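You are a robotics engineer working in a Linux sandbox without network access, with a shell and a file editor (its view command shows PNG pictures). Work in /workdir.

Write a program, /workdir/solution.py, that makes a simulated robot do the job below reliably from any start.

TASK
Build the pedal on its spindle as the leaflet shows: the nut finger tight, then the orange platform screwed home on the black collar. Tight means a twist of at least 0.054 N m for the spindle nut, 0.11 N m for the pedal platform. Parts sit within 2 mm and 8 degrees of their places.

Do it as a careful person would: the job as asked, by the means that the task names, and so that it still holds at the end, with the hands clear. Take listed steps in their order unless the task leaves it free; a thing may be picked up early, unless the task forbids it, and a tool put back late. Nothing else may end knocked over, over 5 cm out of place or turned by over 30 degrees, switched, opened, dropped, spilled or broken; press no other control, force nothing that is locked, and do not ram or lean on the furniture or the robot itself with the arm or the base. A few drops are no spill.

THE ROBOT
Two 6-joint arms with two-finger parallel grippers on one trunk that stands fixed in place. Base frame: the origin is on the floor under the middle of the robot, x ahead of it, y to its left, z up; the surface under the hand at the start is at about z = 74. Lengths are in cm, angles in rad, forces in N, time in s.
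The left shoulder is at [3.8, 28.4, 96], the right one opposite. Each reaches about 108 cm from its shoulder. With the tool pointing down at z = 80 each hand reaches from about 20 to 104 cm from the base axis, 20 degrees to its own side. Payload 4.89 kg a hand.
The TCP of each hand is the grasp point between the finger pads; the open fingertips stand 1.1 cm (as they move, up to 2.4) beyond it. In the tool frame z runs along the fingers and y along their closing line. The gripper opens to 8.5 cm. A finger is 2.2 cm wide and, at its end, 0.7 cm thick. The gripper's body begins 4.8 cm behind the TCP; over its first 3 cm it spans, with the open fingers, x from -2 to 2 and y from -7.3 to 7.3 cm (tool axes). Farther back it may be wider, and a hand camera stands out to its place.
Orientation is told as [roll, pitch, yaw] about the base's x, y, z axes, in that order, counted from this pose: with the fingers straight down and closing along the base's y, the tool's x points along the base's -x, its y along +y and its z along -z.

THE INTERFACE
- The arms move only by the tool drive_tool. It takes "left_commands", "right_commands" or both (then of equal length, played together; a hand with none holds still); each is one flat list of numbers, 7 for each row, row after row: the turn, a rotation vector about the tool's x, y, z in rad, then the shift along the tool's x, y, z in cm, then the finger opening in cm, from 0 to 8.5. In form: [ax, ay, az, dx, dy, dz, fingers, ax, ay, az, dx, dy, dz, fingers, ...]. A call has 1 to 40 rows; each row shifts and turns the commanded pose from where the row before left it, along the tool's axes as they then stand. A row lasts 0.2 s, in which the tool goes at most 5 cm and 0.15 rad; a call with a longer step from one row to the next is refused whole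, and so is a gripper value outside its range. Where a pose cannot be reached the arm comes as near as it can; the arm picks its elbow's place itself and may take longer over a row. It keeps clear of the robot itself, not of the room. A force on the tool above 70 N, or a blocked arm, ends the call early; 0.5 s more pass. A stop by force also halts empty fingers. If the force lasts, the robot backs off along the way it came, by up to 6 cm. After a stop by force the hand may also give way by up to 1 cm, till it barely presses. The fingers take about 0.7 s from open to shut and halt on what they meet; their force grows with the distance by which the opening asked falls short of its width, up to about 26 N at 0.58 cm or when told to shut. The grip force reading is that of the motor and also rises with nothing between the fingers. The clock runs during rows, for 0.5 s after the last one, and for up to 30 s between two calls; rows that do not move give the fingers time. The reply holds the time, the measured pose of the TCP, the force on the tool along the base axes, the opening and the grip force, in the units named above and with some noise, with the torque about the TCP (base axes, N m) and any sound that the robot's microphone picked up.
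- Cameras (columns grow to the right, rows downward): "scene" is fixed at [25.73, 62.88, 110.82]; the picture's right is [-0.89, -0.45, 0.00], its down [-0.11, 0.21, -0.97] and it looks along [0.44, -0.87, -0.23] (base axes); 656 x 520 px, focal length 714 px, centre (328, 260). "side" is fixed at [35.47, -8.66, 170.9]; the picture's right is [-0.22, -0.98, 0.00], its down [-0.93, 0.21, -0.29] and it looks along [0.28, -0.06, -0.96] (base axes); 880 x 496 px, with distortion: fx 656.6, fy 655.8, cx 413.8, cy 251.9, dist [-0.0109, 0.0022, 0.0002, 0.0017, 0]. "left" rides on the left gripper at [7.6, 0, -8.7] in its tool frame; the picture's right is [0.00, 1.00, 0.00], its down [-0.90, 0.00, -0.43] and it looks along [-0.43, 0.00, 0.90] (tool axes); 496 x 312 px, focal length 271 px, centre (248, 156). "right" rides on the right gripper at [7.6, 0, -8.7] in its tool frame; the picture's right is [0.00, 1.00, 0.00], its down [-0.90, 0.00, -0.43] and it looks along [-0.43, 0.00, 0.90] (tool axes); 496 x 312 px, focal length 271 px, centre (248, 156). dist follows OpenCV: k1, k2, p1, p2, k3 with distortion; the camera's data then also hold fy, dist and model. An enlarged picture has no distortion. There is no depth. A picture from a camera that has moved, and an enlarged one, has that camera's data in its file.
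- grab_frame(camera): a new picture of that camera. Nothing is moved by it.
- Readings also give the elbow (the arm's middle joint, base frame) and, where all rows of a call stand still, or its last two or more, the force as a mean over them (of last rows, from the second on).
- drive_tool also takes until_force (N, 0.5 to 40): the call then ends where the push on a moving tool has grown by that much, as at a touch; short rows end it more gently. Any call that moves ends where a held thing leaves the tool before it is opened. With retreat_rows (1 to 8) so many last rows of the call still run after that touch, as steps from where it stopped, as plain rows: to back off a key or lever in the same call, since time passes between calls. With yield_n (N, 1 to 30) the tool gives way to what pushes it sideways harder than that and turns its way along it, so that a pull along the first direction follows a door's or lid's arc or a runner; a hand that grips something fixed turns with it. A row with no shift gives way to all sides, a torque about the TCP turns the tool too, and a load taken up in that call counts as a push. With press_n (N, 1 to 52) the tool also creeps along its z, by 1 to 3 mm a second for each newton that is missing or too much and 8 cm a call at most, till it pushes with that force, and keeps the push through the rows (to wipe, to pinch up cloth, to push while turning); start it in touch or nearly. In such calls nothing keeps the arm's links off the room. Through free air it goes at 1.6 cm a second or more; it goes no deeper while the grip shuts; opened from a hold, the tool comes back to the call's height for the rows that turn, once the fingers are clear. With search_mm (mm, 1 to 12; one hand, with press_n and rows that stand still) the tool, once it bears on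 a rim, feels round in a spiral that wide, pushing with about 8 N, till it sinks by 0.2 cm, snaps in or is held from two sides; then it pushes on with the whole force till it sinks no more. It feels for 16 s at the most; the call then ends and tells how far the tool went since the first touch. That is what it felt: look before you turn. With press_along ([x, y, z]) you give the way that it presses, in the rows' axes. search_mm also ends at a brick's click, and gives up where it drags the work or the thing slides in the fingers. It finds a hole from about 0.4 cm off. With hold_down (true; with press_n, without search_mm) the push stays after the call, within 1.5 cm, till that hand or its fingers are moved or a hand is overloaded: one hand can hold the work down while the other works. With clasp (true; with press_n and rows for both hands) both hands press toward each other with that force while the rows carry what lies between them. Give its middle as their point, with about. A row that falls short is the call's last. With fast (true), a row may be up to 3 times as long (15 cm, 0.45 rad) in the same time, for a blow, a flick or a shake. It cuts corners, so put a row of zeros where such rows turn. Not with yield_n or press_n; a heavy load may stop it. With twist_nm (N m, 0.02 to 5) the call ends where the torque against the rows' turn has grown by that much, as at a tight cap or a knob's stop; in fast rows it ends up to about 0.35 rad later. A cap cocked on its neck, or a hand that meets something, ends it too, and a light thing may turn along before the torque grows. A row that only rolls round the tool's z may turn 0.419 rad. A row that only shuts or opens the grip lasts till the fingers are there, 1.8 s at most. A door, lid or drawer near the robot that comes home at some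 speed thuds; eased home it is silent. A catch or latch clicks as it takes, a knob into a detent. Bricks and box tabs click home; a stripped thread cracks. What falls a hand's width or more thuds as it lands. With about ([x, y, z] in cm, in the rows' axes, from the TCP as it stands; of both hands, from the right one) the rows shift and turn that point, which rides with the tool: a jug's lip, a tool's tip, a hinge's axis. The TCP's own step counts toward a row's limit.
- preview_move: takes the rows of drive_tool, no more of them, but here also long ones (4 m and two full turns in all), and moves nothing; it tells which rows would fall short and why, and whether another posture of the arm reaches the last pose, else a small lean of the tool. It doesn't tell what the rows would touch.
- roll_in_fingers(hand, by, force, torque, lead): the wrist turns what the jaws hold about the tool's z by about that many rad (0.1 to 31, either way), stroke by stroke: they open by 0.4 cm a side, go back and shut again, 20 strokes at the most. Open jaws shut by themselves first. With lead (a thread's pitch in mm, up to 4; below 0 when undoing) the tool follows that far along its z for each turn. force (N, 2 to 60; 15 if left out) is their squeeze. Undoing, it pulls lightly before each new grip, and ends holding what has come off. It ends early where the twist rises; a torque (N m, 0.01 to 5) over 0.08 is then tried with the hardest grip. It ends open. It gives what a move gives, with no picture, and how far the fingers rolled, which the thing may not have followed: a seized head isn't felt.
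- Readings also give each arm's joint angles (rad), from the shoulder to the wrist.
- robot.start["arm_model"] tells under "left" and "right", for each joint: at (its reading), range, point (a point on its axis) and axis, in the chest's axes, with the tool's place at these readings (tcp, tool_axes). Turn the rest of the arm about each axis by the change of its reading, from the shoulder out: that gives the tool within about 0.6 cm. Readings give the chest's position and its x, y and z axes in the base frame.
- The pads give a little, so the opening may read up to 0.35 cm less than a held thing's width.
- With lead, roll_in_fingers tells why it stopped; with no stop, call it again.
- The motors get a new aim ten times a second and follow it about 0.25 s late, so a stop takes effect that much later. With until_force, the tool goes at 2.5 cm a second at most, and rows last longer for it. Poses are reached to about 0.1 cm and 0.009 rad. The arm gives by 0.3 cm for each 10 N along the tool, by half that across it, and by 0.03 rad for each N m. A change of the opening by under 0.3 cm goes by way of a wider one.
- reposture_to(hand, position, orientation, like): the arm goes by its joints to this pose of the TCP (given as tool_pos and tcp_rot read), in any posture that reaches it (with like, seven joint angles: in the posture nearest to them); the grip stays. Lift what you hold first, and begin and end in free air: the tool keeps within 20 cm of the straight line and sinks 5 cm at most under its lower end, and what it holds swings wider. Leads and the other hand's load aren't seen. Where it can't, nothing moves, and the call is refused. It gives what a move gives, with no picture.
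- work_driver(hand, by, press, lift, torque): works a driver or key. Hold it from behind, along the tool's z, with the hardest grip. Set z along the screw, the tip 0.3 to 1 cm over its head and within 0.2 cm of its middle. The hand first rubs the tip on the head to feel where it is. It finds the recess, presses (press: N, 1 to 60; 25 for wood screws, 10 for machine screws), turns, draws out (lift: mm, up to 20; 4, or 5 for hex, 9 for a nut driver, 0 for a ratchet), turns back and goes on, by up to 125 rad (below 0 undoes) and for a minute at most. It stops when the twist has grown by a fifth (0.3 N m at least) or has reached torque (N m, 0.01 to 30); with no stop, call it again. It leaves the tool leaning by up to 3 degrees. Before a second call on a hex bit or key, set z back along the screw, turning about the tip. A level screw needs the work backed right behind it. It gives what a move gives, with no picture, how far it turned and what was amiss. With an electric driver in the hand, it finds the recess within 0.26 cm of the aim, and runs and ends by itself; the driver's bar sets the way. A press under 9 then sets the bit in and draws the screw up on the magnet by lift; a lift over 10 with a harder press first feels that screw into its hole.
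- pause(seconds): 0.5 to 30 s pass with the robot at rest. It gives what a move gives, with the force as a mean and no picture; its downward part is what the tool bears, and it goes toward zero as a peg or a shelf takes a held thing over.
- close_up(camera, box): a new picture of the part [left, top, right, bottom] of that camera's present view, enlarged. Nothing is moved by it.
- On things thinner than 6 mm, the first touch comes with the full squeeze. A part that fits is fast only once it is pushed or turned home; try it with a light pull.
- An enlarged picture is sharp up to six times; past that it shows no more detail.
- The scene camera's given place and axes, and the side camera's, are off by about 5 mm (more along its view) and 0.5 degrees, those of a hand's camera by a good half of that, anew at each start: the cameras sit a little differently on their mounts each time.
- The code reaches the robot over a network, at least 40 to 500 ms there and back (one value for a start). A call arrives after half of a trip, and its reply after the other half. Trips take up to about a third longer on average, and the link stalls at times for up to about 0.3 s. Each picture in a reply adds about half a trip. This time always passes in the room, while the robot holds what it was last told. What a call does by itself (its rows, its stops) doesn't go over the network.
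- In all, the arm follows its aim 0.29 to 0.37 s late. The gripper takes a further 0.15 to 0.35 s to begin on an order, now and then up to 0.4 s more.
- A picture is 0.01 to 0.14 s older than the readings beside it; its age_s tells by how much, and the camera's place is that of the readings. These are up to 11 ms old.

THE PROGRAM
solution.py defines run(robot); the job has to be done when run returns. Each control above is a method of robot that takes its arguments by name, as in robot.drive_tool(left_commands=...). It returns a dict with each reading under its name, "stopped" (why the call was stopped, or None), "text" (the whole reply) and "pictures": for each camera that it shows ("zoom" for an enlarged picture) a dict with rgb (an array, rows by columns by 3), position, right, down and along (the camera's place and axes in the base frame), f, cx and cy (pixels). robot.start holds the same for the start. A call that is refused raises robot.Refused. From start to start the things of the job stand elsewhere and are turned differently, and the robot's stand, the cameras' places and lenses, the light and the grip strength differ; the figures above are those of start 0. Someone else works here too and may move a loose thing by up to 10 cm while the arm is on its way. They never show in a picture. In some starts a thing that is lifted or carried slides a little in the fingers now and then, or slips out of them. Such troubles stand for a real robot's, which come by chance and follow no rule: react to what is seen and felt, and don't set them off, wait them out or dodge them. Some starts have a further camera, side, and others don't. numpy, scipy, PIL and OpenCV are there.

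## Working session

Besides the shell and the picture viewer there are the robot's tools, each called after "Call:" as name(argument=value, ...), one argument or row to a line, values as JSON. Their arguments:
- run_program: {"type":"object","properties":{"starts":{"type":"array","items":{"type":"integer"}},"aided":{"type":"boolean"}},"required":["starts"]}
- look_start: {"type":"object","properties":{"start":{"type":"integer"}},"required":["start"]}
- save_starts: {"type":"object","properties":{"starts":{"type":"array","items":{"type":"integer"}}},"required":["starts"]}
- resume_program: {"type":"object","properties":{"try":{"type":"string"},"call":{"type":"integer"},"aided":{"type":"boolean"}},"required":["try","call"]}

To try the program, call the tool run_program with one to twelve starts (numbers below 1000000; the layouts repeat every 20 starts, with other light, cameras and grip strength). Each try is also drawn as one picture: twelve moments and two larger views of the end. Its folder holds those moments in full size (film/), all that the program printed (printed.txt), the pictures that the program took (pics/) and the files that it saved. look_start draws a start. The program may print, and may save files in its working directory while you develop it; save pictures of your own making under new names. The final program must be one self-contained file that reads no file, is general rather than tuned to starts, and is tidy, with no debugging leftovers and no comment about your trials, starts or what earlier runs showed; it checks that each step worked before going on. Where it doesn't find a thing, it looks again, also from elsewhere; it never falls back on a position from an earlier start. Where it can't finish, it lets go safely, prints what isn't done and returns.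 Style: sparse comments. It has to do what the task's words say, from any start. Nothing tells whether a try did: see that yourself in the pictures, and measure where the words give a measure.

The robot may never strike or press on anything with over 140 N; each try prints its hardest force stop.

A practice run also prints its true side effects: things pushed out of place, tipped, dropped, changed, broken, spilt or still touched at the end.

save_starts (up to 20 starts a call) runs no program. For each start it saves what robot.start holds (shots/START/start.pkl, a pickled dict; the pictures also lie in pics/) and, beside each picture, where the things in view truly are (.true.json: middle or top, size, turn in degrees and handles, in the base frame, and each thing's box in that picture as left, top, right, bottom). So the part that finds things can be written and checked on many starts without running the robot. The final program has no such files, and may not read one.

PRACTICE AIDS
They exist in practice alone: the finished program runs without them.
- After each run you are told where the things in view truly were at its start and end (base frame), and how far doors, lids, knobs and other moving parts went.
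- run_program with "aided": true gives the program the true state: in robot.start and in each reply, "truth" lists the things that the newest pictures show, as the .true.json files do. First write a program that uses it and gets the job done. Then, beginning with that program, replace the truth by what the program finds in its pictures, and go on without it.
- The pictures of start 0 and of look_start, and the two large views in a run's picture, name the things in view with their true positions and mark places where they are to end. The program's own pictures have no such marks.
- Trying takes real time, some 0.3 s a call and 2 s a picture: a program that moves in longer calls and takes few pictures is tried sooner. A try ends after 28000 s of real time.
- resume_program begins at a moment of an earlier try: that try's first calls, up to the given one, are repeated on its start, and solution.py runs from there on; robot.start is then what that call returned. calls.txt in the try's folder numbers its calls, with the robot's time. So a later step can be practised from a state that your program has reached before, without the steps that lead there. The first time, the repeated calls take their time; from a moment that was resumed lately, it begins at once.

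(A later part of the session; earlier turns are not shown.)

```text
n131   l.locate(seal, [seal, collar, bearing, sleeve, nut, platform], Plate) RAISED GiveUp the seal is nowhere to be seen
n131  l.fetch(seal, [seal, collar, bearing, sleeve, nut, platform], Plate) RAISED GiveUp the seal is nowhere to be seen
n131 stack(seal, 5.550) RAISED GiveUp the seal is nowhere to be seen
Not done: seal, collar, bearing, sleeve, bearing, nut, platform (the seal is nowhere to be seen).
PLATES [([64.159, -11.966, 74.892], np.float64(0.0007)), ([63.153, 4.046, 74.892], np.float64(0.0007)), ([64.176, -28.973, 74.892], np.float64(0.001))]
END clock 258.9 calls 131 pics 54

start 3: the program ran to its end; ended at 150 s after 99 calls; force stops 0; side effects: none; picture: runs/016_start3/film.png
truly, at the start (base frame, cm): spindle seal middle [58.2, 16.5, 76.2], turned -90.0 degrees; lock collar middle [68.0, 11.5, 76.9], turned -90.0 degrees; pedal bearing middle [59.5, 12.0, 75.0], turned -87.0 degrees; pedal bearing middle [62.4, 16.9, 75.0], turned -92.0 degrees; bearing sleeve middle [63.2, 14.0, 77.1], turned -90.0 degrees; spindle nut middle [62.8, -18.1, 75.1], turned -75.0 degrees; pedal platform middle [67.7, -19.0, 81.0], turned -90.0 degrees; yellow plug middle [52.7, -38.6, 74.6], turned 0.0 degrees; red plug middle [59.1, -38.6, 74.6], turned 0.0 degrees; white plug middle [55.9, -45.0, 74.6], turned 0.0 degrees; leaflet middle [87.5, -6.1, 87.3], turned -87.0 degrees; blue plug middle [62.3, -45.0, 74.6], turned 0.0 degrees
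truly, at the end (base frame, cm): spindle seal middle [64.2, -2.0, 81.9], turned -127.0 degrees; lock collar middle [68.0, 11.5, 76.9], turned -90.0 degrees; pedal bearing middle [59.5, 12.0, 75.0], turned -87.0 degrees; pedal bearing middle [62.4, 16.9, 75.0], turned -92.0 degrees; bearing sleeve middle [63.2, 14.0, 77.1], turned -90.0 degrees; spindle nut middle [62.8, -18.1, 75.1], turned -75.0 degrees; pedal platform middle [67.7, -19.0, 81.0], turned -90.0 degrees; yellow plug middle [52.7, -38.6, 74.6], turned 0.0 degrees; red plug middle [59.1, -38.6, 74.6], turned 0.0 degrees; white plug middle [55.9, -45.0, 74.6], turned 0.0 degrees; blue plug middle [62.3, -45.0, 74.6], turned 0.0 degrees; leaflet middle [87.5, -6.1, 87.3], turned -87.0 degrees
06, 84.69] d[-0.05, -0.04, -0.0] F[0.7, 0.2, 1.4] Tz-0.04 gap1.8/28.0
n79 t124   l.measure_load() -> <seal [64.25, -1.96, 83.56] tilt1 yaw-0 m0.39 e3.4> | at [64.44, -1.96, 85.02] d[-0.02, 0.04, -0.05] F[-2.9, -0.2, -0.2] Tz-0.03 gap1.8/27.7 load[0.18, 0.0, 1.46] p-0.008 pic27 TRUE seal [64.5, -2.0, 83.2] y-116 t5
n81 t129   l.feel([64.11, -2.01, 81.75], 5.000) -> stopped in row 14 (left hand): the force on the tool changed by as muc | at [64.12, -2.0, 82.78] d[0.01, 0.01, 0.0] F[0.1, 1.2, 0.6] Tz0.03 gap1.8/27.2
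n83 t130   l.measure_load() -> <seal [63.97, -2.02, 81.67] tilt3 yaw-0 m0.38 e3.1> | at [64.14, -2.01, 83.19] d[0.02, -0.0, 0.01] F[-0.5, -0.3, 0.2] Tz0.02 gap1.8/27.2 load[0.18, 0.0, 1.52] p-0.056 pic28 TRUE seal [64.2, -2.0, 81.4] y-116 t6
n85 t133   l.feel([64.24, -1.79, 81.82], 5.000) -> stopped in row 3 (left hand): the force on the tool changed by as much | at [64.06, -1.99, 83.2] d[-0.13, -0.14, -0.01] F[-1.1, -1.5, -0.3] Tz-0.02 gap1.8/28.1
n88 t135   l.measure_load() -> <seal [63.84, -1.97, 82.25] tilt3 yaw-0 m0.40 e3.6> | at [64.07, -1.96, 83.54] d[-0.08, -0.08, -0.05] F[-3.9, -9.8, -7.3] Tz0.0 gap1.8/27.3 load[0.3, 0.0, 1.28] p-0.002 pic29 TRUE seal [64.2, -2.0, 81.8] y-115 t8
n92 t141   l.feel([64.44, -2.23, 81.58], 5.000) -> stopped in row 4 (left hand): the force on the tool changed by as much | at [64.34, -2.03, 83.32] d[-0.05, 0.14, -0.01] F[-2.9, 2.0, 1.4] Tz-0.02 gap1.75/27.5
n94 t142   l.measure_load() -> <seal [64.06, -2.0, 82.15] tilt6 yaw0 m0.41 e3.6> | at [64.37, -2.02, 83.6] d[-0.02, 0.11, -0.09] F[-1.5, 1.3, -2.5] Tz0.03 gap1.75/28.3 load[0.3, 0.0, 1.45] p-0.097 pic30 TRUE seal [64.2, -2.0, 81.9] y-123 t3
n94 t142  slide_on -> False | at [64.37, -2.02, 83.6] d[-0.02, 0.11, -0.09] F[-1.5, 1.3, -2.5] Tz0.03 gap1.75/28.3 pic30
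n94 t142  recover(left)
n95 t144   l.fingers(2.680) -> 2.650 | at [64.44, -2.08, 83.78] d[0.05, 0.05, 0.09] F[-0.6, -0.3, 0.0] Tz0.01 gap2.65/0.0
n95 t144  recover -> None
n99 t150  l.inspect(seal, 5.550) -> <seal [64.19, -1.99, 81.85] tilt7 yaw0 m0.49 e4.5> | at [53.9, 3.51, 92.1] d[-0.05, -0.03, 0.04] F[0.3, -1.0, -0.3] Tz-0.01 gap8.53/0.1 pic32 TRUE seal [64.2, -2.0, 81.9] y-127 t7
n99 stack(seal, 5.550) RAISED GiveUp the seal is stuck
Not done: seal, collar, bearing, sleeve, bearing, nut, platform (the seal is stuck).
PLATES [([64.153, -2.009, 74.946], np.float64(0.0004)), ([63.152, 13.992, 74.946], np.float64(0.0)), ([64.152, -19.005, 74.946], np.float64(-0.0006))]
END clock 149.7 calls 99 pics 33

start 4: the program ran to its end; ended at 320 s after 154 calls; force stops 0; side effects: none; picture: runs/016_start4/film.png
truly, at the start (base frame, cm): spindle seal middle [58.2, 16.5, 76.2], turned -90.0 degrees; lock collar middle [68.0, 11.5, 76.9], turned -90.0 degrees; pedal bearing middle [59.5, 11.6, 75.0], turned -80.0 degrees; pedal bearing middle [68.0, 16.5, 76.2], turned -90.0 degrees; bearing sleeve middle [63.2, 14.0, 77.1], turned -90.0 degrees; spindle nut middle [62.7, -16.8, 75.1], turned -98.0 degrees; pedal platform middle [67.7, -19.0, 81.0], turned -90.0 degrees; yellow plug middle [52.7, -38.6, 74.6], turned 0.0 degrees; red plug middle [59.1, -38.6, 74.6], turned 0.0 degrees
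truly, at the end (base frame, cm): spindle seal middle [64.2, -2.1, 82.5], turned -76.0 degrees; lock collar middle [68.0, 11.5, 76.9], turned -90.0 degrees; pedal bearing middle [59.5, 11.6, 75.0], turned -80.0 degrees; pedal bearing middle [68.0, 16.5, 76.2], turned -90.0 degrees; bearing sleeve middle [63.2, 14.0, 77.1], turned -90.0 degrees; spindle nut middle [62.7, -16.8, 75.1], turned -98.0 degrees; pedal platform middle [67.7, -19.0, 81.0], turned -90.0 degrees; yellow plug middle [52.7, -38.6, 74.6], turned 0.0 degrees; red plug middle [59.1, -38.6, 74.6], turned 0.0 degrees; white plug middle [55.9, -45.0, 74.6], turned 0.0 degrees; blue plug middle [62.3, -45.0, 74.6], turned 0.0 degrees
u20
n124 t230    detect([seal, collar, bearing, sleeve, nut, platform], [View, View, View]) -> [<bearing [68.01, 16.51, 76.3] tilt0 yaw180 m0.57 e6.0>, <bearing [74.77, 18.46, 74.57] tilt51 yaw-27 m0.62 e3.6>, <sleeve [63.21, 14.01, 77.15] tilt0 yaw0 m0.67 e1.9>, <collar [62.76, 29.78, 75.18] tilt87 yaw90 m0.33 e1.8>, <collar [76.13, 29.88, 74.11] tilt115 yaw90 m0.42 e1.4>, <bearing [75.29, 20.81, 74.74] tilt56 yaw-0 m0.37 e1.4>, <bearing [75.23, 22.26, 74.74] tilt56 yaw0 m0.36 e1.3> ..10] cpu8
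n130 t249    detect([seal, collar, bearing, sleeve, nut, platform], [View, View, View]) -> [<collar [38.71, 0.24, 75.63] tilt91 yaw-164 m0.48 e1.5>, <collar [37.39, 3.56, 75.14] tilt96 yaw3 m0.40 e0.7>] cpu4
n136 t265    detect([seal, collar, bearing, sleeve, nut, platform], [View, View, View]) -> [<collar [55.81, 18.84, 75.35] tilt29 yaw180 m0.58 e1.0>, <bearing [36.13, 28.03, 74.69] tilt59 yaw-120 m0.30 e1.0>, <nut [39.24, 21.79, 74.55] tilt81 yaw-62 m0.47 e0.4>] cpu11
n142 t286    detect([seal, collar, bearing, sleeve, nut, platform], [View, View, View]) -> [<platform [67.68, -19.03, 81.1] tilt0 yaw1 m0.48 e17.8>, <bearing [62.81, -16.86, 75.14] tilt22 yaw122 m0.51 e4.5>, <bearing [75.8, -14.68, 74.82] tilt58 yaw-0 m0.49 e3.0>, <bearing [75.37, -2.11, 74.73] tilt47 yaw27 m0.75 e1.7>, <nut [75.56, -4.72, 74.77] tilt50 yaw-13 m0.59 e1.6>] cpu11
n142 t286    detect([seal, collar, bearing, sleeve, nut, platform], []) -> []
n148 t306    detect([seal, collar, bearing, sleeve, nut, platform], [View, View, View]) -> [<collar [68.02, 11.49, 76.95] tilt0 yaw-0 m0.55 e8.1>, <sleeve [63.22, 13.98, 77.15] tilt0 yaw-0 m0.75 e4.9>] cpu3
n154 t319    detect([seal, collar, bearing, sleeve, nut, platform], [View, View, View]) -> [<collar [55.38, 17.95, 75.29] tilt52 yaw-0 m0.43 e1.9>, <collar [55.3, 12.41, 75.38] tilt52 yaw-0 m0.33 e1.3>, <collar [31.51, 24.63, 75.27] tilt90 yaw-178 m0.53 e1.3>] cpu10
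n154   l.locate(seal, [seal, collar, bearing, sleeve, nut, platform], Plate) RAISED GiveUp the seal is nowhere to be seen
n154  l.fetch(seal, [seal, collar, bearing, sleeve, nut, platform], Plate) RAISED GiveUp the seal is nowhere to be seen
n154 stack(seal, 5.550) RAISED GiveUp the seal is nowhere to be seen
Not done: seal, collar, bearing, sleeve, bearing, nut, platform (the seal is nowhere to be seen).
PLATES [([64.18, -2.005, 74.95], np.float64(0.0006)), ([63.17, 13.981, 74.95], np.float64(0.0002)), ([64.183, -18.995, 74.95], np.float64(0.001))]
END clock 319.0 calls 154 pics 61

start 5: the program ran to its end; ended at 526 s after 326 calls; force stops 0; side effects: none; picture: runs/016_start5/film.png
truly, at the start (base frame, cm): spindle seal middle [58.2, 21.5, 76.2], turned -90.0 degrees; lock collar middle [68.0, 16.5, 76.9], turned -90.0 degrees; pedal bearing middle [58.8, 17.9, 75.0], turned -94.0 degrees; pedal bearing middle [68.0, 21.5, 76.2], turned -90.0 degrees; bearing sleeve middle [63.2, 19.0, 77.1], turned -90.0 degrees; spindle nut middle [58.7, -11.9, 75.1], turned -102.0 degrees; pedal platform middle [67.7, -14.0, 81.0], turned -90.0 degrees; yellow plug middle [52.7, -33.6, 74.6], turned 0.0 degrees; red plug middle [59.1, -33.6, 74.6], turned 0.0 degrees; leaflet middle [84.3, 9.8, 87.3], turned -86.0 degrees
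truly, at the end (base frame, cm): spindle seal middle [64.2, 3.0, 80.6], turned -90.0 degrees; lock collar middle [64.2, 3.0, 81.7], turned -90.0 degrees; pedal bearing middle [64.2, 3.0, 82.9], turned -156.0 degrees; pedal bearing middle [52.2, 2.7, 74.2], turned 0.0 degrees; bearing sleeve middle [64.2, 3.0, 84.3], turned -90.0 degrees; spindle nut middle [58.7, -11.9, 75.1], turned -102.0 degrees; pedal platform middle [67.7, -14.0, 81.0], turned -90.0 degrees; yellow plug middle [52.7, -33.6, 74.6], turned 0.0 degrees; red plug middle [59.1, -33.6, 74.6], turned 0.0 degrees; white plug middle [55.9, -40.0, 74.6], turned 0.0 degrees; leaflet middle [84.3, 9.8, 87.3], turned -86.0 degrees; blue plug middle [62.3, -40.0, 74.6], turned 0.0 degrees
-0.01, -0.03, 0.02] F[0.3, -0.3, -0.5] Tz0.0 gap8.54/0.0
n288 t468  recover -> None
n292 t474  l.inspect(bearing, 10.500) -> None | at [53.96, -2.55, 96.7] d[-0.02, 0.0, -0.1] F[-0.2, -0.5, 0.9] Tz0.01 gap8.54/0.2 pic106
n292 t474  l.fetch(bearing, [bearing, nut, platform], Plate)
n298 t482    detect([bearing, nut, platform], [View, View, View]) -> [<bearing [73.85, 24.18, 74.78] tilt55 yaw0 m0.52 e4.8>]
n304 t492   l.locate(bearing, [bearing, nut, platform], Plate) -> <bearing [73.85, 24.93, 74.56] tilt75 yaw-2 m0.64 e5.9> | at [71.4, 21.02, 91.09] d[0.02, -0.03, 0.06] F[0.0, -0.1, -0.8] Tz-0.01 gap8.54/0.1 pic112 TRUE bearing [64.2, 3.0, 82.9] y-156 t0
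n304 t492   mounting_grasp(<bearing [73.85, 24.93, 74.56] tilt75 yaw-2 m0.64 e5.9>) -> None
n304  l.fetch(bearing, [bearing, nut, platform], Plate) RAISED Mishap the bearing lies where the fingers cannot take it
n304 t492  recover(left)
n305 t494   l.fingers(8.500) -> 8.540 | at [71.41, 21.02, 91.09] d[0.03, -0.03, 0.06] F[1.0, 0.6, -0.3] Tz-0.02 gap8.54/0.0
n305 t494  recover -> None
n309 t500  l.inspect(bearing, 10.500) -> None | at [54.08, 8.56, 96.84] d[0.06, -0.01, -0.0] F[0.8, 0.4, 1.1] Tz-0.01 gap8.54/0.1 pic114
n309 t500  l.fetch(bearing, [bearing, nut, platform], Plate)
n315 t508    detect([bearing, nut, platform], [View, View, View]) -> [<bearing [73.76, 24.16, 74.82] tilt57 yaw0 m0.55 e5.1>]
n321 t518   l.locate(bearing, [bearing, nut, platform], Plate) -> <bearing [73.9, 24.91, 74.4] tilt74 yaw10 m0.64 e6.1> | at [71.32, 27.35, 90.98] d[0.03, 0.05, -0.02] F[0.0, -0.1, -0.8] Tz-0.03 gap8.54/0.0 pic120 TRUE bearing [64.2, 3.0, 82.9] y-156 t0
n321 t518   mounting_grasp(<bearing [73.9, 24.91, 74.4] tilt74 yaw10 m0.64 e6.1>) -> None
n321  l.fetch(bearing, [bearing, nut, platform], Plate) RAISED Mishap the bearing lies where the fingers cannot take it
n321 t518  recover(left)
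n322 t520   l.fingers(8.500) -> 8.540 | at [71.33, 27.34, 90.99] d[0.04, 0.04, -0.01] F[-0.4, 0.0, -1.1] Tz0.0 gap8.54/0.1
n322 t520  recover -> None
n326 t526  l.inspect(bearing, 10.500) -> None | at [53.94, -2.5, 96.73] d[-0.03, 0.04, -0.08] F[-0.3, 0.0, 0.3] Tz0.01 gap8.54/0.1 pic122
n326 stack(bearing, 10.500) RAISED GiveUp the bearing would not go onto the spindle
Not done: bearing, nut, platform (the bearing would not go onto the spindle).
PLATES [([64.171, 3.011, 74.907], np.float64(0.0011)), ([63.167, 19.007, 74.907], np.float64(0.0004)), ([64.18, -13.984, 74.907], np.float64(0.0009))]
END clock 525.9 calls 326 pics 123

start 11: the program ran to its end; ended at 341 s after 167 calls; force stops 0; side effects: none; picture: runs/016_start11/film.png
truly, at the start (base frame, cm): spindle seal middle [63.2, 11.5, 76.2], turned -90.0 degrees; lock collar middle [71.6, 12.7, 75.9], turned -175.0 degrees; pedal bearing middle [63.1, 8.0, 75.0], turned -90.0 degrees; pedal bearing middle [68.4, 6.1, 75.0], turned -99.0 degrees; bearing sleeve middle [68.2, 9.0, 77.1], turned -90.0 degrees; spindle nut middle [67.7, -26.7, 75.1], turned -97.0 degrees; pedal platform middle [72.7, -24.0, 81.0], turned -90.0 degrees; yellow plug middle [57.7, -43.6, 74.6], turned 0.0 degrees; red plug middle [64.1, -43.6, 74.6], turned 0.0 degrees; white plug middle [60.9, -50.0, 74.6], turned 0.0 degrees; blue plug middle [67.3, -50.0, 74.6], turned 0.0 degrees; leaflet middle [91.3, -7.0, 87.3], turned -89.0 degrees
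truly, at the end (base frame, cm): spindle seal middle [51.4, 11.6, 74.2], turned -1.0 degrees; lock collar middle [71.6, 12.7, 75.9], turned -175.0 degrees; pedal bearing middle [63.1, 8.0, 75.0], turned -90.0 degrees; pedal bearing middle [68.4, 6.1, 75.0], turned -99.0 degrees; bearing sleeve middle [68.2, 9.0, 77.1], turned -90.0 degrees; spindle nut middle [67.7, -26.7, 75.1], turned -97.0 degrees; pedal platform middle [72.7, -24.0, 81.0], turned -90.0 degrees; yellow plug middle [57.7, -43.6, 74.6], turned 0.0 degrees; red plug middle [64.1, -43.6, 74.6], turned 0.0 degrees; white plug middle [60.9, -50.0, 74.6], turned 0.0 degrees; leaflet middle [91.3, -7.0, 87.3], turned -89.0 degrees; blue plug middle [67.3, -50.0, 74.6], turned 0.0 degrees
9 e0.8>] cpu9
n145 t297   l.locate(seal, [seal, collar, bearing, sleeve, nut, platform], Plate) -> <seal [51.37, 11.59, 74.12] tilt12 yaw-151 m0.58 e6.5> | at [48.94, 14.63, 91.08] d[0.05, -0.05, 0.06] F[0.1, -0.3, 1.3] Tz-0.03 gap8.5/0.1 pic62 TRUE seal [51.4, 11.6, 74.2] y-1 t0 cpu10
n145 t297   mounting_grasp(<seal [51.37, 11.59, 74.12] tilt12 yaw-151 m0.58 e6.5>) -> None
n145  l.fetch(seal, [seal, collar, bearing, sleeve, nut, platform], Plate) RAISED Mishap the seal lies where the fingers cannot take it
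n145 t297  recover(left)
n146 t299   l.fingers(8.500) -> 8.500 | at [48.94, 14.63, 91.07] d[0.05, -0.05, 0.05] F[-0.1, -0.2, 0.2] Tz-0.02 gap8.5/0.1
n146 t299  recover -> None
n150 t305  l.inspect(seal, 5.550) -> None | at [58.98, -12.68, 91.76] d[-0.0, -0.05, -0.16] F[-0.2, 0.5, -0.6] Tz-0.02 gap8.5/0.1 pic64
n150 t305  l.fetch(seal, [seal, collar, bearing, sleeve, nut, platform], Plate)
n156 t314    detect([seal, collar, bearing, sleeve, nut, platform], [View, View, View]) -> [<bearing [63.14, 7.99, 74.95] tilt15 yaw180 m0.75 e8.2>, <bearing [68.43, 5.98, 74.95] tilt13 yaw152 m0.72 e7.4>, <collar [71.61, 12.66, 75.72] tilt90 yaw109 m0.55 e5.6>, <sleeve [68.15, 8.96, 77.09] tilt0 yaw0 m0.64 e4.0>, <collar [70.18, 24.27, 75.1] tilt62 yaw90 m0.66 e1.7>, <nut [82.76, 2.69, 74.54] tilt54 yaw10 m0.44 e0.4>] cpu8
n162 t333   l.locate(seal, [seal, collar, bearing, sleeve, nut, platform], Plate) -> <seal [51.35, 11.58, 74.14] tilt10 yaw180 m0.57 e6.3> | at [48.9, 8.53, 91.15] d[0.01, 0.05, 0.11] F[-0.5, 0.1, -0.5] Tz0.01 gap8.5/0.1 pic70 TRUE seal [51.4, 11.6, 74.2] y-1 t0 cpu9
n162 t333   mounting_grasp(<seal [51.35, 11.58, 74.14] tilt10 yaw180 m0.57 e6.3>) -> None
n162  l.fetch(seal, [seal, collar, bearing, sleeve, nut, platform], Plate) RAISED Mishap the seal lies where the fingers cannot take it
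n162 t333  recover(left)
n163 t335   l.fingers(8.500) -> 8.500 | at [48.89, 8.54, 91.15] d[0.0, 0.06, 0.11] F[-0.3, 0.2, 0.8] Tz0.02 gap8.5/0.1
n163 t335  recover -> None
n167 t341  l.inspect(seal, 5.550) -> None | at [59.08, -1.37, 92.0] d[0.07, 0.08, 0.0] F[-0.6, -0.1, -1.0] Tz-0.02 gap8.5/0.2 pic72
n167 stack(seal, 5.550) RAISED GiveUp the seal would not go onto the spindle
Not done: seal, collar, bearing, sleeve, bearing, nut, platform (the seal would not go onto the spindle).
PLATES [([69.164, -7.043, 74.893], np.float64(0.0018)), ([68.144, 8.954, 74.893], np.float64(0.0019)), ([69.179, -24.044, 74.893], np.float64(0.0006))]
END clock 340.8 calls 167 pics 73

start 14: the program ran to its end; ended at 278 s after 159 calls; force stops 0; side effects: none; picture: runs/016_start14/film.png
truly, at the start (base frame, cm): spindle seal middle [58.2, 16.5, 76.2], turned -90.0 degrees; lock collar middle [68.0, 11.5, 76.9], turned -90.0 degrees; pedal bearing middle [58.2, 11.5, 76.2], turned -90.0 degrees; pedal bearing middle [68.2, 15.2, 75.4], turned -166.0 degrees; bearing sleeve middle [63.2, 14.0, 77.1], turned -90.0 degrees; spindle nut middle [62.4, -20.6, 75.1], turned -108.0 degrees; pedal platform middle [67.7, -19.0, 81.0], turned -90.0 degrees; yellow plug middle [52.7, -38.6, 74.6], turned 0.0 degrees; red plug middle [59.1, -38.6, 74.6], turned 0.0 degrees; white plug middle [55.9, -45.0, 74.6], turned 0.0 degrees; blue plug middle [62.3, -45.0, 74.6], turned 0.0 degrees; leaflet middle [84.2, -8.3, 87.3], turned -86.0 degrees
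truly, at the end (base frame, cm): spindle seal middle [64.3, -2.0, 82.5], turned -90.0 degrees; lock collar middle [68.0, 11.5, 76.9], turned -90.0 degrees; pedal bearing middle [58.2, 11.5, 76.2], turned -90.0 degrees; pedal bearing middle [68.2, 15.2, 75.4], turned -166.0 degrees; bearing sleeve middle [63.2, 14.0, 77.1], turned -90.0 degrees; spindle nut middle [62.4, -20.6, 75.1], turned -108.0 degrees; pedal platform middle [67.7, -19.0, 81.0], turned -90.0 degrees; yellow plug middle [52.7, -38.6, 74.6], turned 0.0 degrees; red plug middle [59.1, -38.6, 74.6], turned 0.0 degrees; white plug middle [55.9, -45.0, 74.6], turned 0.0 degrees; blue plug middle [62.3, -45.0, 74.6], turned 0.0 degrees
> [<collar [68.01, 11.54, 76.88] tilt0 yaw-0 m0.50 e5.3>, <collar [68.09, 11.52, 75.2] tilt180 yaw180 m0.37 e2.5>, <sleeve [63.21, 14.04, 77.08] tilt0 yaw-0 m0.67 e1.7>, <collar [58.39, -12.78, 75.91] tilt89 yaw2 m0.36 e1.1>] cpu11
n128 t195    detect([seal, collar, bearing, sleeve, nut, platform], [View, View, View]) -> [<collar [71.83, 29.89, 74.85] tilt89 yaw90 m0.36 e2.2>, <sleeve [63.19, 14.04, 77.08] tilt0 yaw0 m0.66 e2.1>, <collar [60.27, 29.89, 75.1] tilt88 yaw89 m0.34 e2.0>, <collar [55.26, 29.93, 74.83] tilt91 yaw-90 m0.34 e1.8>, <collar [67.88, 29.86, 74.97] tilt88 yaw89 m0.30 e1.4>, <collar [67.82, 11.72, 75.71] tilt169 yaw-180 m0.58 e1.2>] cpu7
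n134 t211    detect([seal, collar, bearing, sleeve, nut, platform], [View, View, View]) -> [<bearing [40.04, -3.76, 75.01] tilt87 yaw-180 m0.37 e1.8>, <collar [37.29, 3.91, 75.12] tilt97 yaw3 m0.44 e0.7>, <collar [38.68, 0.35, 75.12] tilt90 yaw15 m0.33 e0.5>] cpu4
n141 t227    detect([seal, collar, bearing, sleeve, nut, platform], [View, View, View]) -> [<bearing [35.23, 26.64, 74.78] tilt84 yaw145 m0.36 e1.2>, <bearing [39.1, 22.2, 74.61] tilt82 yaw-52 m0.35 e0.8>] cpu13
n147 t249    detect([seal, collar, bearing, sleeve, nut, platform], [View, View, View]) -> [<platform [67.67, -19.01, 81.03] tilt0 yaw-180 m0.44 e15.0>, <bearing [62.47, -20.66, 75.03] tilt0 yaw0 m0.52 e4.7>, <bearing [75.91, -18.78, 74.1] tilt52 yaw-27 m0.61 e4.2>, <bearing [74.72, -5.82, 74.7] tilt43 yaw-0 m0.38 e2.2>] cpu10
n147 t249    detect([seal, collar, bearing, sleeve, nut, platform], []) -> []
n153 t267    detect([seal, collar, bearing, sleeve, nut, platform], [View, View, View]) -> [<collar [68.0, 11.51, 76.88] tilt0 yaw0 m0.54 e7.8>, <sleeve [63.2, 14.02, 77.08] tilt0 yaw-0 m0.71 e4.6>]
n159 t278    detect([seal, collar, bearing, sleeve, nut, platform], [View, View, View]) -> [<collar [31.38, 25.04, 75.12] tilt89 yaw5 m0.34 e0.6>] cpu11
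n159   l.locate(seal, [seal, collar, bearing, sleeve, nut, platform], Plate) RAISED GiveUp the seal is nowhere to be seen
n159  l.fetch(seal, [seal, collar, bearing, sleeve, nut, platform], Plate) RAISED GiveUp the seal is nowhere to be seen
n159 stack(seal, 5.550) RAISED GiveUp the seal is nowhere to be seen
Not done: seal, collar, bearing, sleeve, bearing, nut, platform (the seal is nowhere to be seen).
PLATES [([64.177, -1.989, 74.884], np.float64(-0.0005)), ([63.185, 14.016, 74.884], np.float64(-0.0009)), ([64.179, -18.998, 74.884], np.float64(0.0007))]
END clock 277.8 calls 159 pics 61

start 15: the program ran to its end; ended at 504 s after 246 calls; force stops 0; side effects: pd collar on the floor; picture: runs/016_start15/film.png
truly, at the start (base frame, cm): spindle seal middle [58.2, 16.5, 76.2], turned -90.0 degrees; lock collar middle [69.5, 15.7, 75.7], turned 60.0 degrees; pedal bearing middle [58.2, 12.7, 75.0], turned -84.0 degrees; pedal bearing middle [68.0, 16.6, 76.2], turned -92.0 degrees; bearing sleeve middle [63.2, 14.0, 77.1], turned -90.0 degrees; spindle nut middle [61.5, -20.9, 75.1], turned -98.0 degrees; pedal platform middle [67.7, -19.0, 81.0], turned -90.0 degrees; yellow plug middle [52.7, -38.6, 74.6], turned 0.0 degrees; red plug middle [59.1, -38.6, 74.6], turned 0.0 degrees
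truly, at the end (base frame, cm): spindle seal middle [64.2, -2.0, 80.6], turned -90.0 degrees; lock collar middle [22.4, 34.3, 1.0], turned 70.0 degrees; pedal bearing middle [58.2, 12.7, 75.0], turned -84.0 degrees; pedal bearing middle [68.0, 16.6, 76.2], turned -92.0 degrees; bearing sleeve middle [63.2, 14.0, 77.1], turned -90.0 degrees; spindle nut middle [61.5, -20.9, 75.1], turned -98.0 degrees; pedal platform middle [67.7, -19.0, 81.0], turned -90.0 degrees; yellow plug middle [52.7, -38.6, 74.6], turned 0.0 degrees; red plug middle [59.1, -38.6, 74.6], turned 0.0 degrees; white plug middle [55.9, -45.0, 74.6], turned 0.0 degrees; blue plug middle [62.3, -45.0, 74.6], turned 0.0 degrees
.96, -6.11, 74.67] tilt54 yaw-0 m0.35 e0.5>] cpu8
n168 t330    detect([collar, bearing, sleeve, nut, platform], [View, View, View]) -> [<bearing [68.0, 16.53, 76.23] tilt0 yaw-121 m0.40 e3.3>, <sleeve [63.18, 14.01, 77.08] tilt0 yaw0 m0.69 e2.3>, <collar [58.02, 29.82, 75.16] tilt86 yaw90 m0.35 e2.2>, <collar [65.05, 29.84, 74.9] tilt89 yaw92 m0.34 e1.9>, <collar [68.34, 29.79, 75.1] tilt88 yaw90 m0.32 e1.7>, <bearing [58.1, 12.69, 75.29] tilt24 yaw60 m0.74 e1.5>, <collar [73.12, 29.34, 75.17] tilt112 yaw90 m0.33 e1.3> ..8] cpu8
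n204 t403    detect([collar, bearing, sleeve, nut, platform], [View, View, View]) -> [<bearing [40.0, -4.25, 74.65] tilt86 yaw-180 m0.38 e1.9>, <collar [37.44, 4.18, 74.97] tilt97 yaw3 m0.43 e0.7>, <collar [38.0, 0.57, 75.23] tilt90 yaw-165 m0.33 e0.6>] cpu6
n222 t440    detect([collar, bearing, sleeve, nut, platform], [View, View, View]) -> [<bearing [35.48, 28.53, 74.8] tilt60 yaw-120 m0.36 e1.4>, <bearing [39.01, 21.86, 74.79] tilt81 yaw-45 m0.53 e0.9>] cpu8
n228 t458    detect([collar, bearing, sleeve, nut, platform], [View, View, View]) -> [<platform [67.67, -19.0, 81.03] tilt0 yaw0 m0.45 e15.8>, <bearing [74.21, -10.04, 77.18] tilt54 yaw-0 m0.62 e4.8>, <bearing [61.41, -20.93, 75.16] tilt17 yaw0 m0.54 e4.4>, <bearing [76.22, -6.4, 74.68] tilt57 yaw-0 m0.56 e2.4>, <bearing [76.24, -19.31, 74.19] tilt51 yaw-0 m0.49 e2.2>, <bearing [75.89, -14.23, 74.76] tilt53 yaw-1 m0.38 e2.1>, <nut [76.38, -7.62, 74.51] tilt53 yaw45 m0.49 e1.5> ..9] cpu10
n228 t458    detect([collar, bearing, sleeve, nut, platform], []) -> []
n234 t477    detect([collar, bearing, sleeve, nut, platform], [View, View, View]) -> [<sleeve [63.17, 13.99, 77.08] tilt0 yaw-0 m0.71 e4.6>]
n240 t488    detect([collar, bearing, sleeve, nut, platform], [View, View, View]) -> [<collar [31.47, 25.45, 75.18] tilt91 yaw2 m0.53 e1.2>, <nut [27.53, 11.38, 74.43] tilt39 yaw158 m0.35 e0.4>] cpu7
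n246   l.locate(collar, [collar, bearing, sleeve, nut, platform], Plate) RAISED GiveUp the collar is nowhere to be seen
n246  l.fetch(collar, [collar, bearing, sleeve, nut, platform], Plate) RAISED GiveUp the collar is nowhere to be seen
n246 stack(collar, 5.950) RAISED GiveUp the collar is nowhere to be seen
Not done: collar, bearing, sleeve, bearing, nut, platform (the collar is nowhere to be seen).
PLATES [([64.176, -2.015, 74.878], np.float64(0.0008)), ([63.168, 13.979, 74.878], np.float64(0.0004)), ([64.193, -19.007, 74.878], np.float64(0.0015))]
END clock 503.7 calls 246 pics 108

start 16: the program ran to its end; ended at 115 s after 73 calls; force stops 0; side effects: none; picture: runs/016_start16/film.png
truly, at the start (base frame, cm): spindle seal middle [58.2, 16.5, 76.2], turned -90.0 degrees; lock collar middle [68.0, 11.5, 76.9], turned -90.0 degrees; pedal bearing middle [58.2, 11.5, 76.2], turned -90.0 degrees; pedal bearing middle [67.2, 15.7, 75.0], turned -85.0 degrees; bearing sleeve middle [63.2, 14.0, 77.1], turned -90.0 degrees; spindle nut middle [63.6, -19.5, 75.1], turned -90.0 degrees; pedal platform middle [67.7, -19.0, 81.0], turned -90.0 degrees; yellow plug middle [52.7, -38.6, 74.6], turned 0.0 degrees; red plug middle [59.1, -38.6, 74.6], turned 0.0 degrees
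truly, at the end (base frame, cm): spindle seal middle [64.2, -2.0, 81.1], turned -159.0 degrees; lock collar middle [68.0, 11.5, 76.9], turned -90.0 degrees; pedal bearing middle [58.2, 11.5, 76.2], turned -90.0 degrees; pedal bearing middle [67.2, 15.7, 75.0], turned -85.0 degrees; bearing sleeve middle [63.2, 14.0, 77.1], turned -90.0 degrees; spindle nut middle [63.6, -19.5, 75.1], turned -90.0 degrees; pedal platform middle [67.7, -19.0, 81.0], turned -90.0 degrees; yellow plug middle [52.7, -38.6, 74.6], turned 0.0 degrees; red plug middle [59.1, -38.6, 74.6], turned 0.0 degrees; white plug middle [55.9, -45.0, 74.6], turned 0.0 degrees; leaflet middle [85.3, -2.6, 87.3], turned -84.0 degrees; blue plug middle [62.3, -45.0, 74.6], turned 0.0 degrees
ad[-0.03, -0.0, 1.95] p-0.004 pic19 TRUE seal [58.2, 16.5, 76.3] y-90 t0
n56 t87   pick -> None | at [58.2, 16.53, 80.45] d[0.0, 0.01, -0.04] F[-0.1, -0.1, 0.3] Tz-0.01 gap1.79/21.7 load[-0.03, -0.0, 1.95] p-0.004 pic19
n56 t87  fetch -> None | at [58.2, 16.53, 80.45] d[0.0, 0.01, -0.04] F[-0.1, -0.1, 0.3] Tz-0.01 gap1.79/21.7
n58 t91  l.measure_load() -> <seal [64.46, -2.11, 87.68] tilt2 yaw-67 m0.42 e3.8> | at [64.28, -2.11, 89.83] d[0.1, -0.08, -0.02] F[0.3, 0.4, 0.4] Tz-0.01 gap1.79/21.2 load[-0.17, -0.0, 2.16] p0.038 pic20 TRUE seal [64.3, -2.1, 87.8] y-157 t1
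n58 t91  l.slide_on(5.550 [[slack, 0.500]])
n60 t98   l.feel([64.1, -2.0, 82.46], 5.000) -> stopped in row 28 (left hand): the force on the tool changed by as muc | at [64.23, -1.91, 84.73] d[0.12, 0.1, -0.0] F[0.3, -0.8, 0.4] Tz-0.02 gap1.79/21.5
n62 t100   l.measure_load() -> <seal [64.26, -1.91, 83.07] tilt1 yaw-67 m0.29 e1.6> | at [64.18, -1.91, 85.21] d[0.05, 0.07, 0.06] F[0.2, 0.1, 0.8] Tz0.0 gap1.79/21.5 load[-0.17, -0.0, 2.14] p0.028 pic21 TRUE seal [64.1, -1.9, 83.2] y-157 t2
n64 t102   l.feel([64.08, -2.0, 82.45], 5.000) -> stopped in row 5 (left hand): the force on the tool changed by as much | at [64.17, -1.87, 84.82] d[0.06, 0.1, -0.0] F[1.0, -0.5, 0.3] Tz0.0 gap1.79/21.5
n66 t104   l.measure_load() -> <seal [64.18, -2.0, 83.13] tilt2 yaw-67 m0.31 e1.9> | at [64.17, -2.0, 85.16] d[0.05, -0.02, -0.04] F[-0.1, -0.4, 0.7] Tz-0.01 gap1.79/21.4 load[-0.07, -0.0, 2.03] p0.000 pic22 TRUE seal [64.1, -2.0, 83.2] y-157 t2
n68 t108   l.feel([64.24, -2.0, 82.33], 5.000) -> stopped in row 13 (left hand): the force on the tool changed by as muc | at [64.19, -1.97, 83.1] d[-0.05, 0.03, 0.0] F[-0.5, -1.0, -1.4] Tz0.0 gap1.79/21.4
n68 t108  slide_on -> True | at [64.19, -1.97, 83.1] d[-0.05, 0.03, 0.0] F[-0.5, -1.0, -1.4] Tz0.0 gap1.79/21.4 pic22
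n69 t109  l.fingers(2.680) -> 2.680 | at [64.15, -1.92, 83.13] d[-0.09, 0.08, 0.03] F[0.5, 0.5, -0.7] Tz-0.02 gap2.68/0.1
n73 t115  l.inspect(seal, 5.550) -> <seal [64.18, -1.97, 81.12] tilt7 yaw-0 m0.48 e4.3> | at [53.92, 3.64, 92.1] d[-0.06, 0.06, 0.03] F[0.2, 0.3, -0.1] Tz0.01 gap8.54/0.0 pic24 TRUE seal [64.2, -2.0, 81.1] y-159 t7
n73 stack(seal, 5.550) RAISED GiveUp the seal is stuck
Not done: seal, collar, bearing, sleeve, bearing, nut, platform (the seal is stuck).
PLATES [([64.186, -2.002, 74.953], np.float64(0.0005)), ([63.192, 14.015, 74.953], np.float64(-0.0001)), ([64.204, -19.002, 74.953], np.float64(0.0013))]
END clock 115.0 calls 73 pics 25

start 18: the program ran to its end; ended at 154 s after 100 calls; force stops 0; side effects: none; picture: runs/016_start18/film.png
truly, at the start (base frame, cm): spindle seal middle [58.2, 16.5, 76.2], turned -90.0 degrees; lock collar middle [68.0, 11.5, 76.9], turned -90.0 degrees; pedal bearing middle [58.4, 12.9, 75.0], turned -87.0 degrees; pedal bearing middle [67.1, 16.0, 75.5], turned -65.0 degrees; bearing sleeve middle [63.2, 14.0, 77.1], turned -90.0 degrees; spindle nut middle [64.1, -14.9, 75.1], turned -86.0 degrees; pedal platform middle [67.7, -19.0, 81.0], turned -90.0 degrees; leaflet middle [83.6, -1.2, 87.3], turned -92.0 degrees; red plug middle [59.1, -38.6, 74.6], turned 0.0 degrees; yellow plug middle [52.7, -38.6, 74.6], turned 0.0 degrees; white plug middle [55.9, -45.0, 74.6], turned 0.0 degrees; blue plug middle [62.3, -45.0, 74.6], turned 0.0 degrees
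truly, at the end (base frame, cm): spindle seal middle [64.1, -2.1, 82.6], turned -83.0 degrees; lock collar middle [68.0, 11.5, 76.9], turned -90.0 degrees; pedal bearing middle [58.4, 12.9, 75.0], turned -87.0 degrees; pedal bearing middle [67.1, 16.0, 75.5], turned -65.0 degrees; bearing sleeve middle [63.2, 14.0, 77.1], turned -90.0 degrees; spindle nut middle [64.1, -14.9, 75.1], turned -86.0 degrees; pedal platform middle [67.7, -19.0, 81.0], turned -90.0 degrees; yellow plug middle [52.7, -38.6, 74.6], turned 0.0 degrees; leaflet middle [83.6, -1.2, 87.3], turned -92.0 degrees; red plug middle [59.1, -38.6, 74.6], turned 0.0 degrees; white plug middle [55.9, -45.0, 74.6], turned 0.0 degrees; blue plug middle [62.3, -45.0, 74.6], turned 0.0 degrees
8] d[0.01, 0.05, -0.0] F[0.2, 0.3, 0.0] Tz0.02 gap1.84/40.1
n83 t131   l.measure_load() -> <seal [64.43, -2.03, 83.17] tilt20 yaw-0 m0.26 e1.0> | at [65.09, -2.03, 84.77] d[0.03, -0.03, -0.08] F[-1.0, -0.5, -0.1] Tz0.04 gap1.84/40.4 load[0.11, 0.0, 1.73] p-0.030 pic27 TRUE seal [64.4, -2.0, 83.0] y-86 t22
n85 t134   l.feel([63.99, -2.0, 82.03], 5.000) -> stopped in row 3 (left hand): the force on the tool changed by as much | at [63.99, -2.04, 84.82] d[0.02, -0.04, 0.0] F[-1.5, 0.1, -0.3] Tz0.01 gap1.84/40.9
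n87 t135   l.measure_load() -> <seal [63.99, -1.98, 83.2] tilt19 yaw-0 m0.31 e1.8> | at [63.94, -1.99, 85.19] d[-0.02, 0.01, -0.02] F[1.5, -0.3, -0.8] Tz-0.03 gap1.84/40.6 load[0.01, 0.0, 1.99] p0.299 pic28 TRUE seal [63.9, -2.0, 83.3] y-90 t12
n89 t139   l.feel([64.74, -1.78, 82.19], 5.000) -> stopped in row 8 (left hand): the force on the tool changed by as much | at [64.88, -1.81, 84.57] d[0.16, -0.03, 0.0] F[0.8, -1.2, 0.7] Tz0.0 gap1.84/40.4
n91 t141   l.measure_load() -> <seal [64.16, -1.83, 83.16] tilt9 yaw-0 m0.27 e1.2> | at [64.71, -1.83, 85.03] d[-0.01, -0.04, 0.04] F[-0.9, 0.1, 0.0] Tz0.02 gap1.84/40.3 load[-0.02, 0.0, 1.95] p0.457 pic29 TRUE seal [64.1, -1.8, 83.2] y-86 t21
n93 t144   l.feel([64.99, -2.22, 82.05], 5.000) -> stopped in row 3 (left hand): the force on the tool changed by as much | at [65.0, -2.14, 84.86] d[0.01, 0.06, -0.0] F[0.7, -0.2, 0.5] Tz0.0 gap1.84/40.8
n95 t145   l.measure_load() -> <seal [64.17, -2.18, 83.51] tilt4 yaw-0 m0.30 e1.8> | at [65.01, -2.18, 85.25] d[0.01, 0.01, -0.01] F[1.7, 1.6, -1.6] Tz-0.04 gap1.84/40.2 load[-0.01, 0.0, 1.93] p0.526 pic30 TRUE seal [64.1, -2.2, 83.6] y-85 t28
n95 t145  slide_on -> False | at [65.01, -2.18, 85.25] d[0.01, 0.01, -0.01] F[1.7, 1.6, -1.6] Tz-0.04 gap1.84/40.2 pic30
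n95 t145  recover(left)
n96 t147   l.fingers(2.680) -> 2.670 | at [64.96, -2.23, 85.34] d[-0.04, -0.04, 0.08] F[-0.4, 0.1, 0.6] Tz0.01 gap2.67/0.2
n96 t147  recover -> None
n100 t153  l.inspect(seal, 5.550) -> <seal [64.04, -2.04, 82.49] tilt4 yaw-0 m0.32 e2.0> | at [53.93, -7.68, 92.1] d[-0.03, -0.08, 0.04] F[-0.3, 0.3, -0.1] Tz-0.03 gap8.54/0.1 pic32 TRUE seal [64.1, -2.1, 82.6] y-83 t25
n100 stack(seal, 5.550) RAISED GiveUp the seal is stuck
Not done: seal, collar, bearing, sleeve, bearing, nut, platform (the seal is stuck).
PLATES [([64.153, -2.0, 74.942], np.float64(-0.0003)), ([63.166, 13.998, 74.942], np.float64(-0.0015)), ([64.146, -19.004, 74.942], np.float64(0.0001))]
END clock 153.3 calls 100 pics 33

start 19: the program ran to its end; ended at 268 s after 150 calls; force stops 0; side effects: none; picture: runs/016_start19/film.png
truly, at the start (base frame, cm): spindle seal middle [58.2, 21.5, 76.2], turned -90.0 degrees; lock collar middle [68.0, 16.5, 76.9], turned -90.0 degrees; pedal bearing middle [58.2, 16.5, 76.2], turned -90.0 degrees; pedal bearing middle [66.7, 20.7, 75.0], turned -93.0 degrees; bearing sleeve middle [63.2, 19.0, 77.1], turned -90.0 degrees; spindle nut middle [61.1, -14.5, 75.1], turned -84.0 degrees; pedal platform middle [67.7, -14.0, 81.0], turned -90.0 degrees; yellow plug middle [52.7, -33.6, 74.6], turned 0.0 degrees; red plug middle [59.1, -33.6, 74.6], turned 0.0 degrees; leaflet middle [87.2, 0.3, 87.3], turned -93.0 degrees; white plug middle [55.9, -40.0, 74.6], turned 0.0 degrees; blue plug middle [62.3, -40.0, 74.6], turned 0.0 degrees
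truly, at the end (base frame, cm): spindle seal middle [64.3, 2.9, 82.5], turned -90.0 degrees; lock collar middle [68.0, 16.5, 76.9], turned -90.0 degrees; pedal bearing middle [58.2, 16.5, 76.2], turned -90.0 degrees; pedal bearing middle [66.7, 20.7, 75.0], turned -93.0 degrees; bearing sleeve middle [63.2, 19.0, 77.1], turned -90.0 degrees; spindle nut middle [61.1, -14.5, 75.1], turned -84.0 degrees; pedal platform middle [67.7, -14.0, 81.0], turned -90.0 degrees; yellow plug middle [52.7, -33.6, 74.6], turned 0.0 degrees; red plug middle [59.1, -33.6, 74.6], turned 0.0 degrees; white plug middle [55.9, -40.0, 74.6], turned 0.0 degrees; blue plug middle [62.3, -40.0, 74.6], turned 0.0 degrees
ing [78.29, 10.6, 74.86] tilt50 yaw-1 m0.52 e2.0>, <bearing [77.66, -0.7, 74.7] tilt52 yaw-0 m0.65 e1.9> ..9] cpu13
n120 t188    detect([seal, collar, bearing, sleeve, nut, platform], [View, View, View]) -> [<bearing [66.66, 20.63, 75.08] tilt10 yaw119 m0.73 e8.3>, <sleeve [63.22, 19.02, 77.15] tilt0 yaw-60 m0.73 e3.5>, <collar [63.06, 34.84, 75.32] tilt86 yaw89 m0.35 e2.1>, <collar [60.58, 34.86, 75.19] tilt88 yaw90 m0.34 e2.0>, <collar [54.98, 34.82, 75.21] tilt89 yaw91 m0.35 e1.9>, <collar [71.94, 34.83, 75.19] tilt88 yaw90 m0.34 e1.9>, <collar [75.5, 34.42, 75.17] tilt114 yaw90 m0.40 e1.6> ..8] cpu8
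n126 t204    detect([seal, collar, bearing, sleeve, nut, platform], [View, View, View]) -> [<bearing [40.03, 0.9, 74.8] tilt87 yaw-180 m0.32 e1.3>, <collar [37.19, 8.96, 75.22] tilt97 yaw3 m0.40 e0.7>] cpu4
n132 t218    detect([seal, collar, bearing, sleeve, nut, platform], [View, View, View]) -> [<bearing [34.84, 31.32, 75.35] tilt84 yaw138 m0.50 e2.0>, <bearing [34.83, 32.1, 74.7] tilt59 yaw-120 m0.42 e1.5>, <bearing [39.82, 26.54, 74.66] tilt79 yaw-45 m0.52 e1.2>, <bearing [38.05, 33.2, 74.87] tilt62 yaw-151 m0.30 e1.0>] cpu10
n138 t236    detect([seal, collar, bearing, sleeve, nut, platform], [View, View, View]) -> [<platform [67.65, -13.97, 81.1] tilt0 yaw180 m0.48 e18.3>, <bearing [61.05, -14.37, 75.44] tilt17 yaw-0 m0.51 e4.4>, <bearing [77.73, -0.75, 74.74] tilt51 yaw-0 m0.56 e2.0>] cpu11
n138 t236    detect([seal, collar, bearing, sleeve, nut, platform], []) -> []
n144 t255    detect([seal, collar, bearing, sleeve, nut, platform], [View, View, View]) -> [<collar [68.01, 16.52, 76.95] tilt0 yaw0 m0.51 e7.1>, <sleeve [63.2, 19.01, 77.15] tilt0 yaw0 m0.71 e4.6>, <collar [70.12, 34.19, 75.66] tilt122 yaw90 m0.39 e1.0>] cpu4
n150 t268    detect([seal, collar, bearing, sleeve, nut, platform], [View, View, View]) -> [<collar [31.4, 31.06, 75.11] tilt91 yaw2 m0.49 e1.2>] cpu10
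n150   l.locate(seal, [seal, collar, bearing, sleeve, nut, platform], Plate) RAISED GiveUp the seal is nowhere to be seen
n150  l.fetch(seal, [seal, collar, bearing, sleeve, nut, platform], Plate) RAISED GiveUp the seal is nowhere to be seen
n150 stack(seal, 5.550) RAISED GiveUp the seal is nowhere to be seen
Not done: seal, collar, bearing, sleeve, bearing, nut, platform (the seal is nowhere to be seen).
PLATES [([64.168, 3.031, 74.948], np.float64(0.0006)), ([63.171, 19.028, 74.948], np.float64(-0.0)), ([64.167, -13.984, 74.948], np.float64(0.0))]
END clock 267.6 calls 150 pics 60
```

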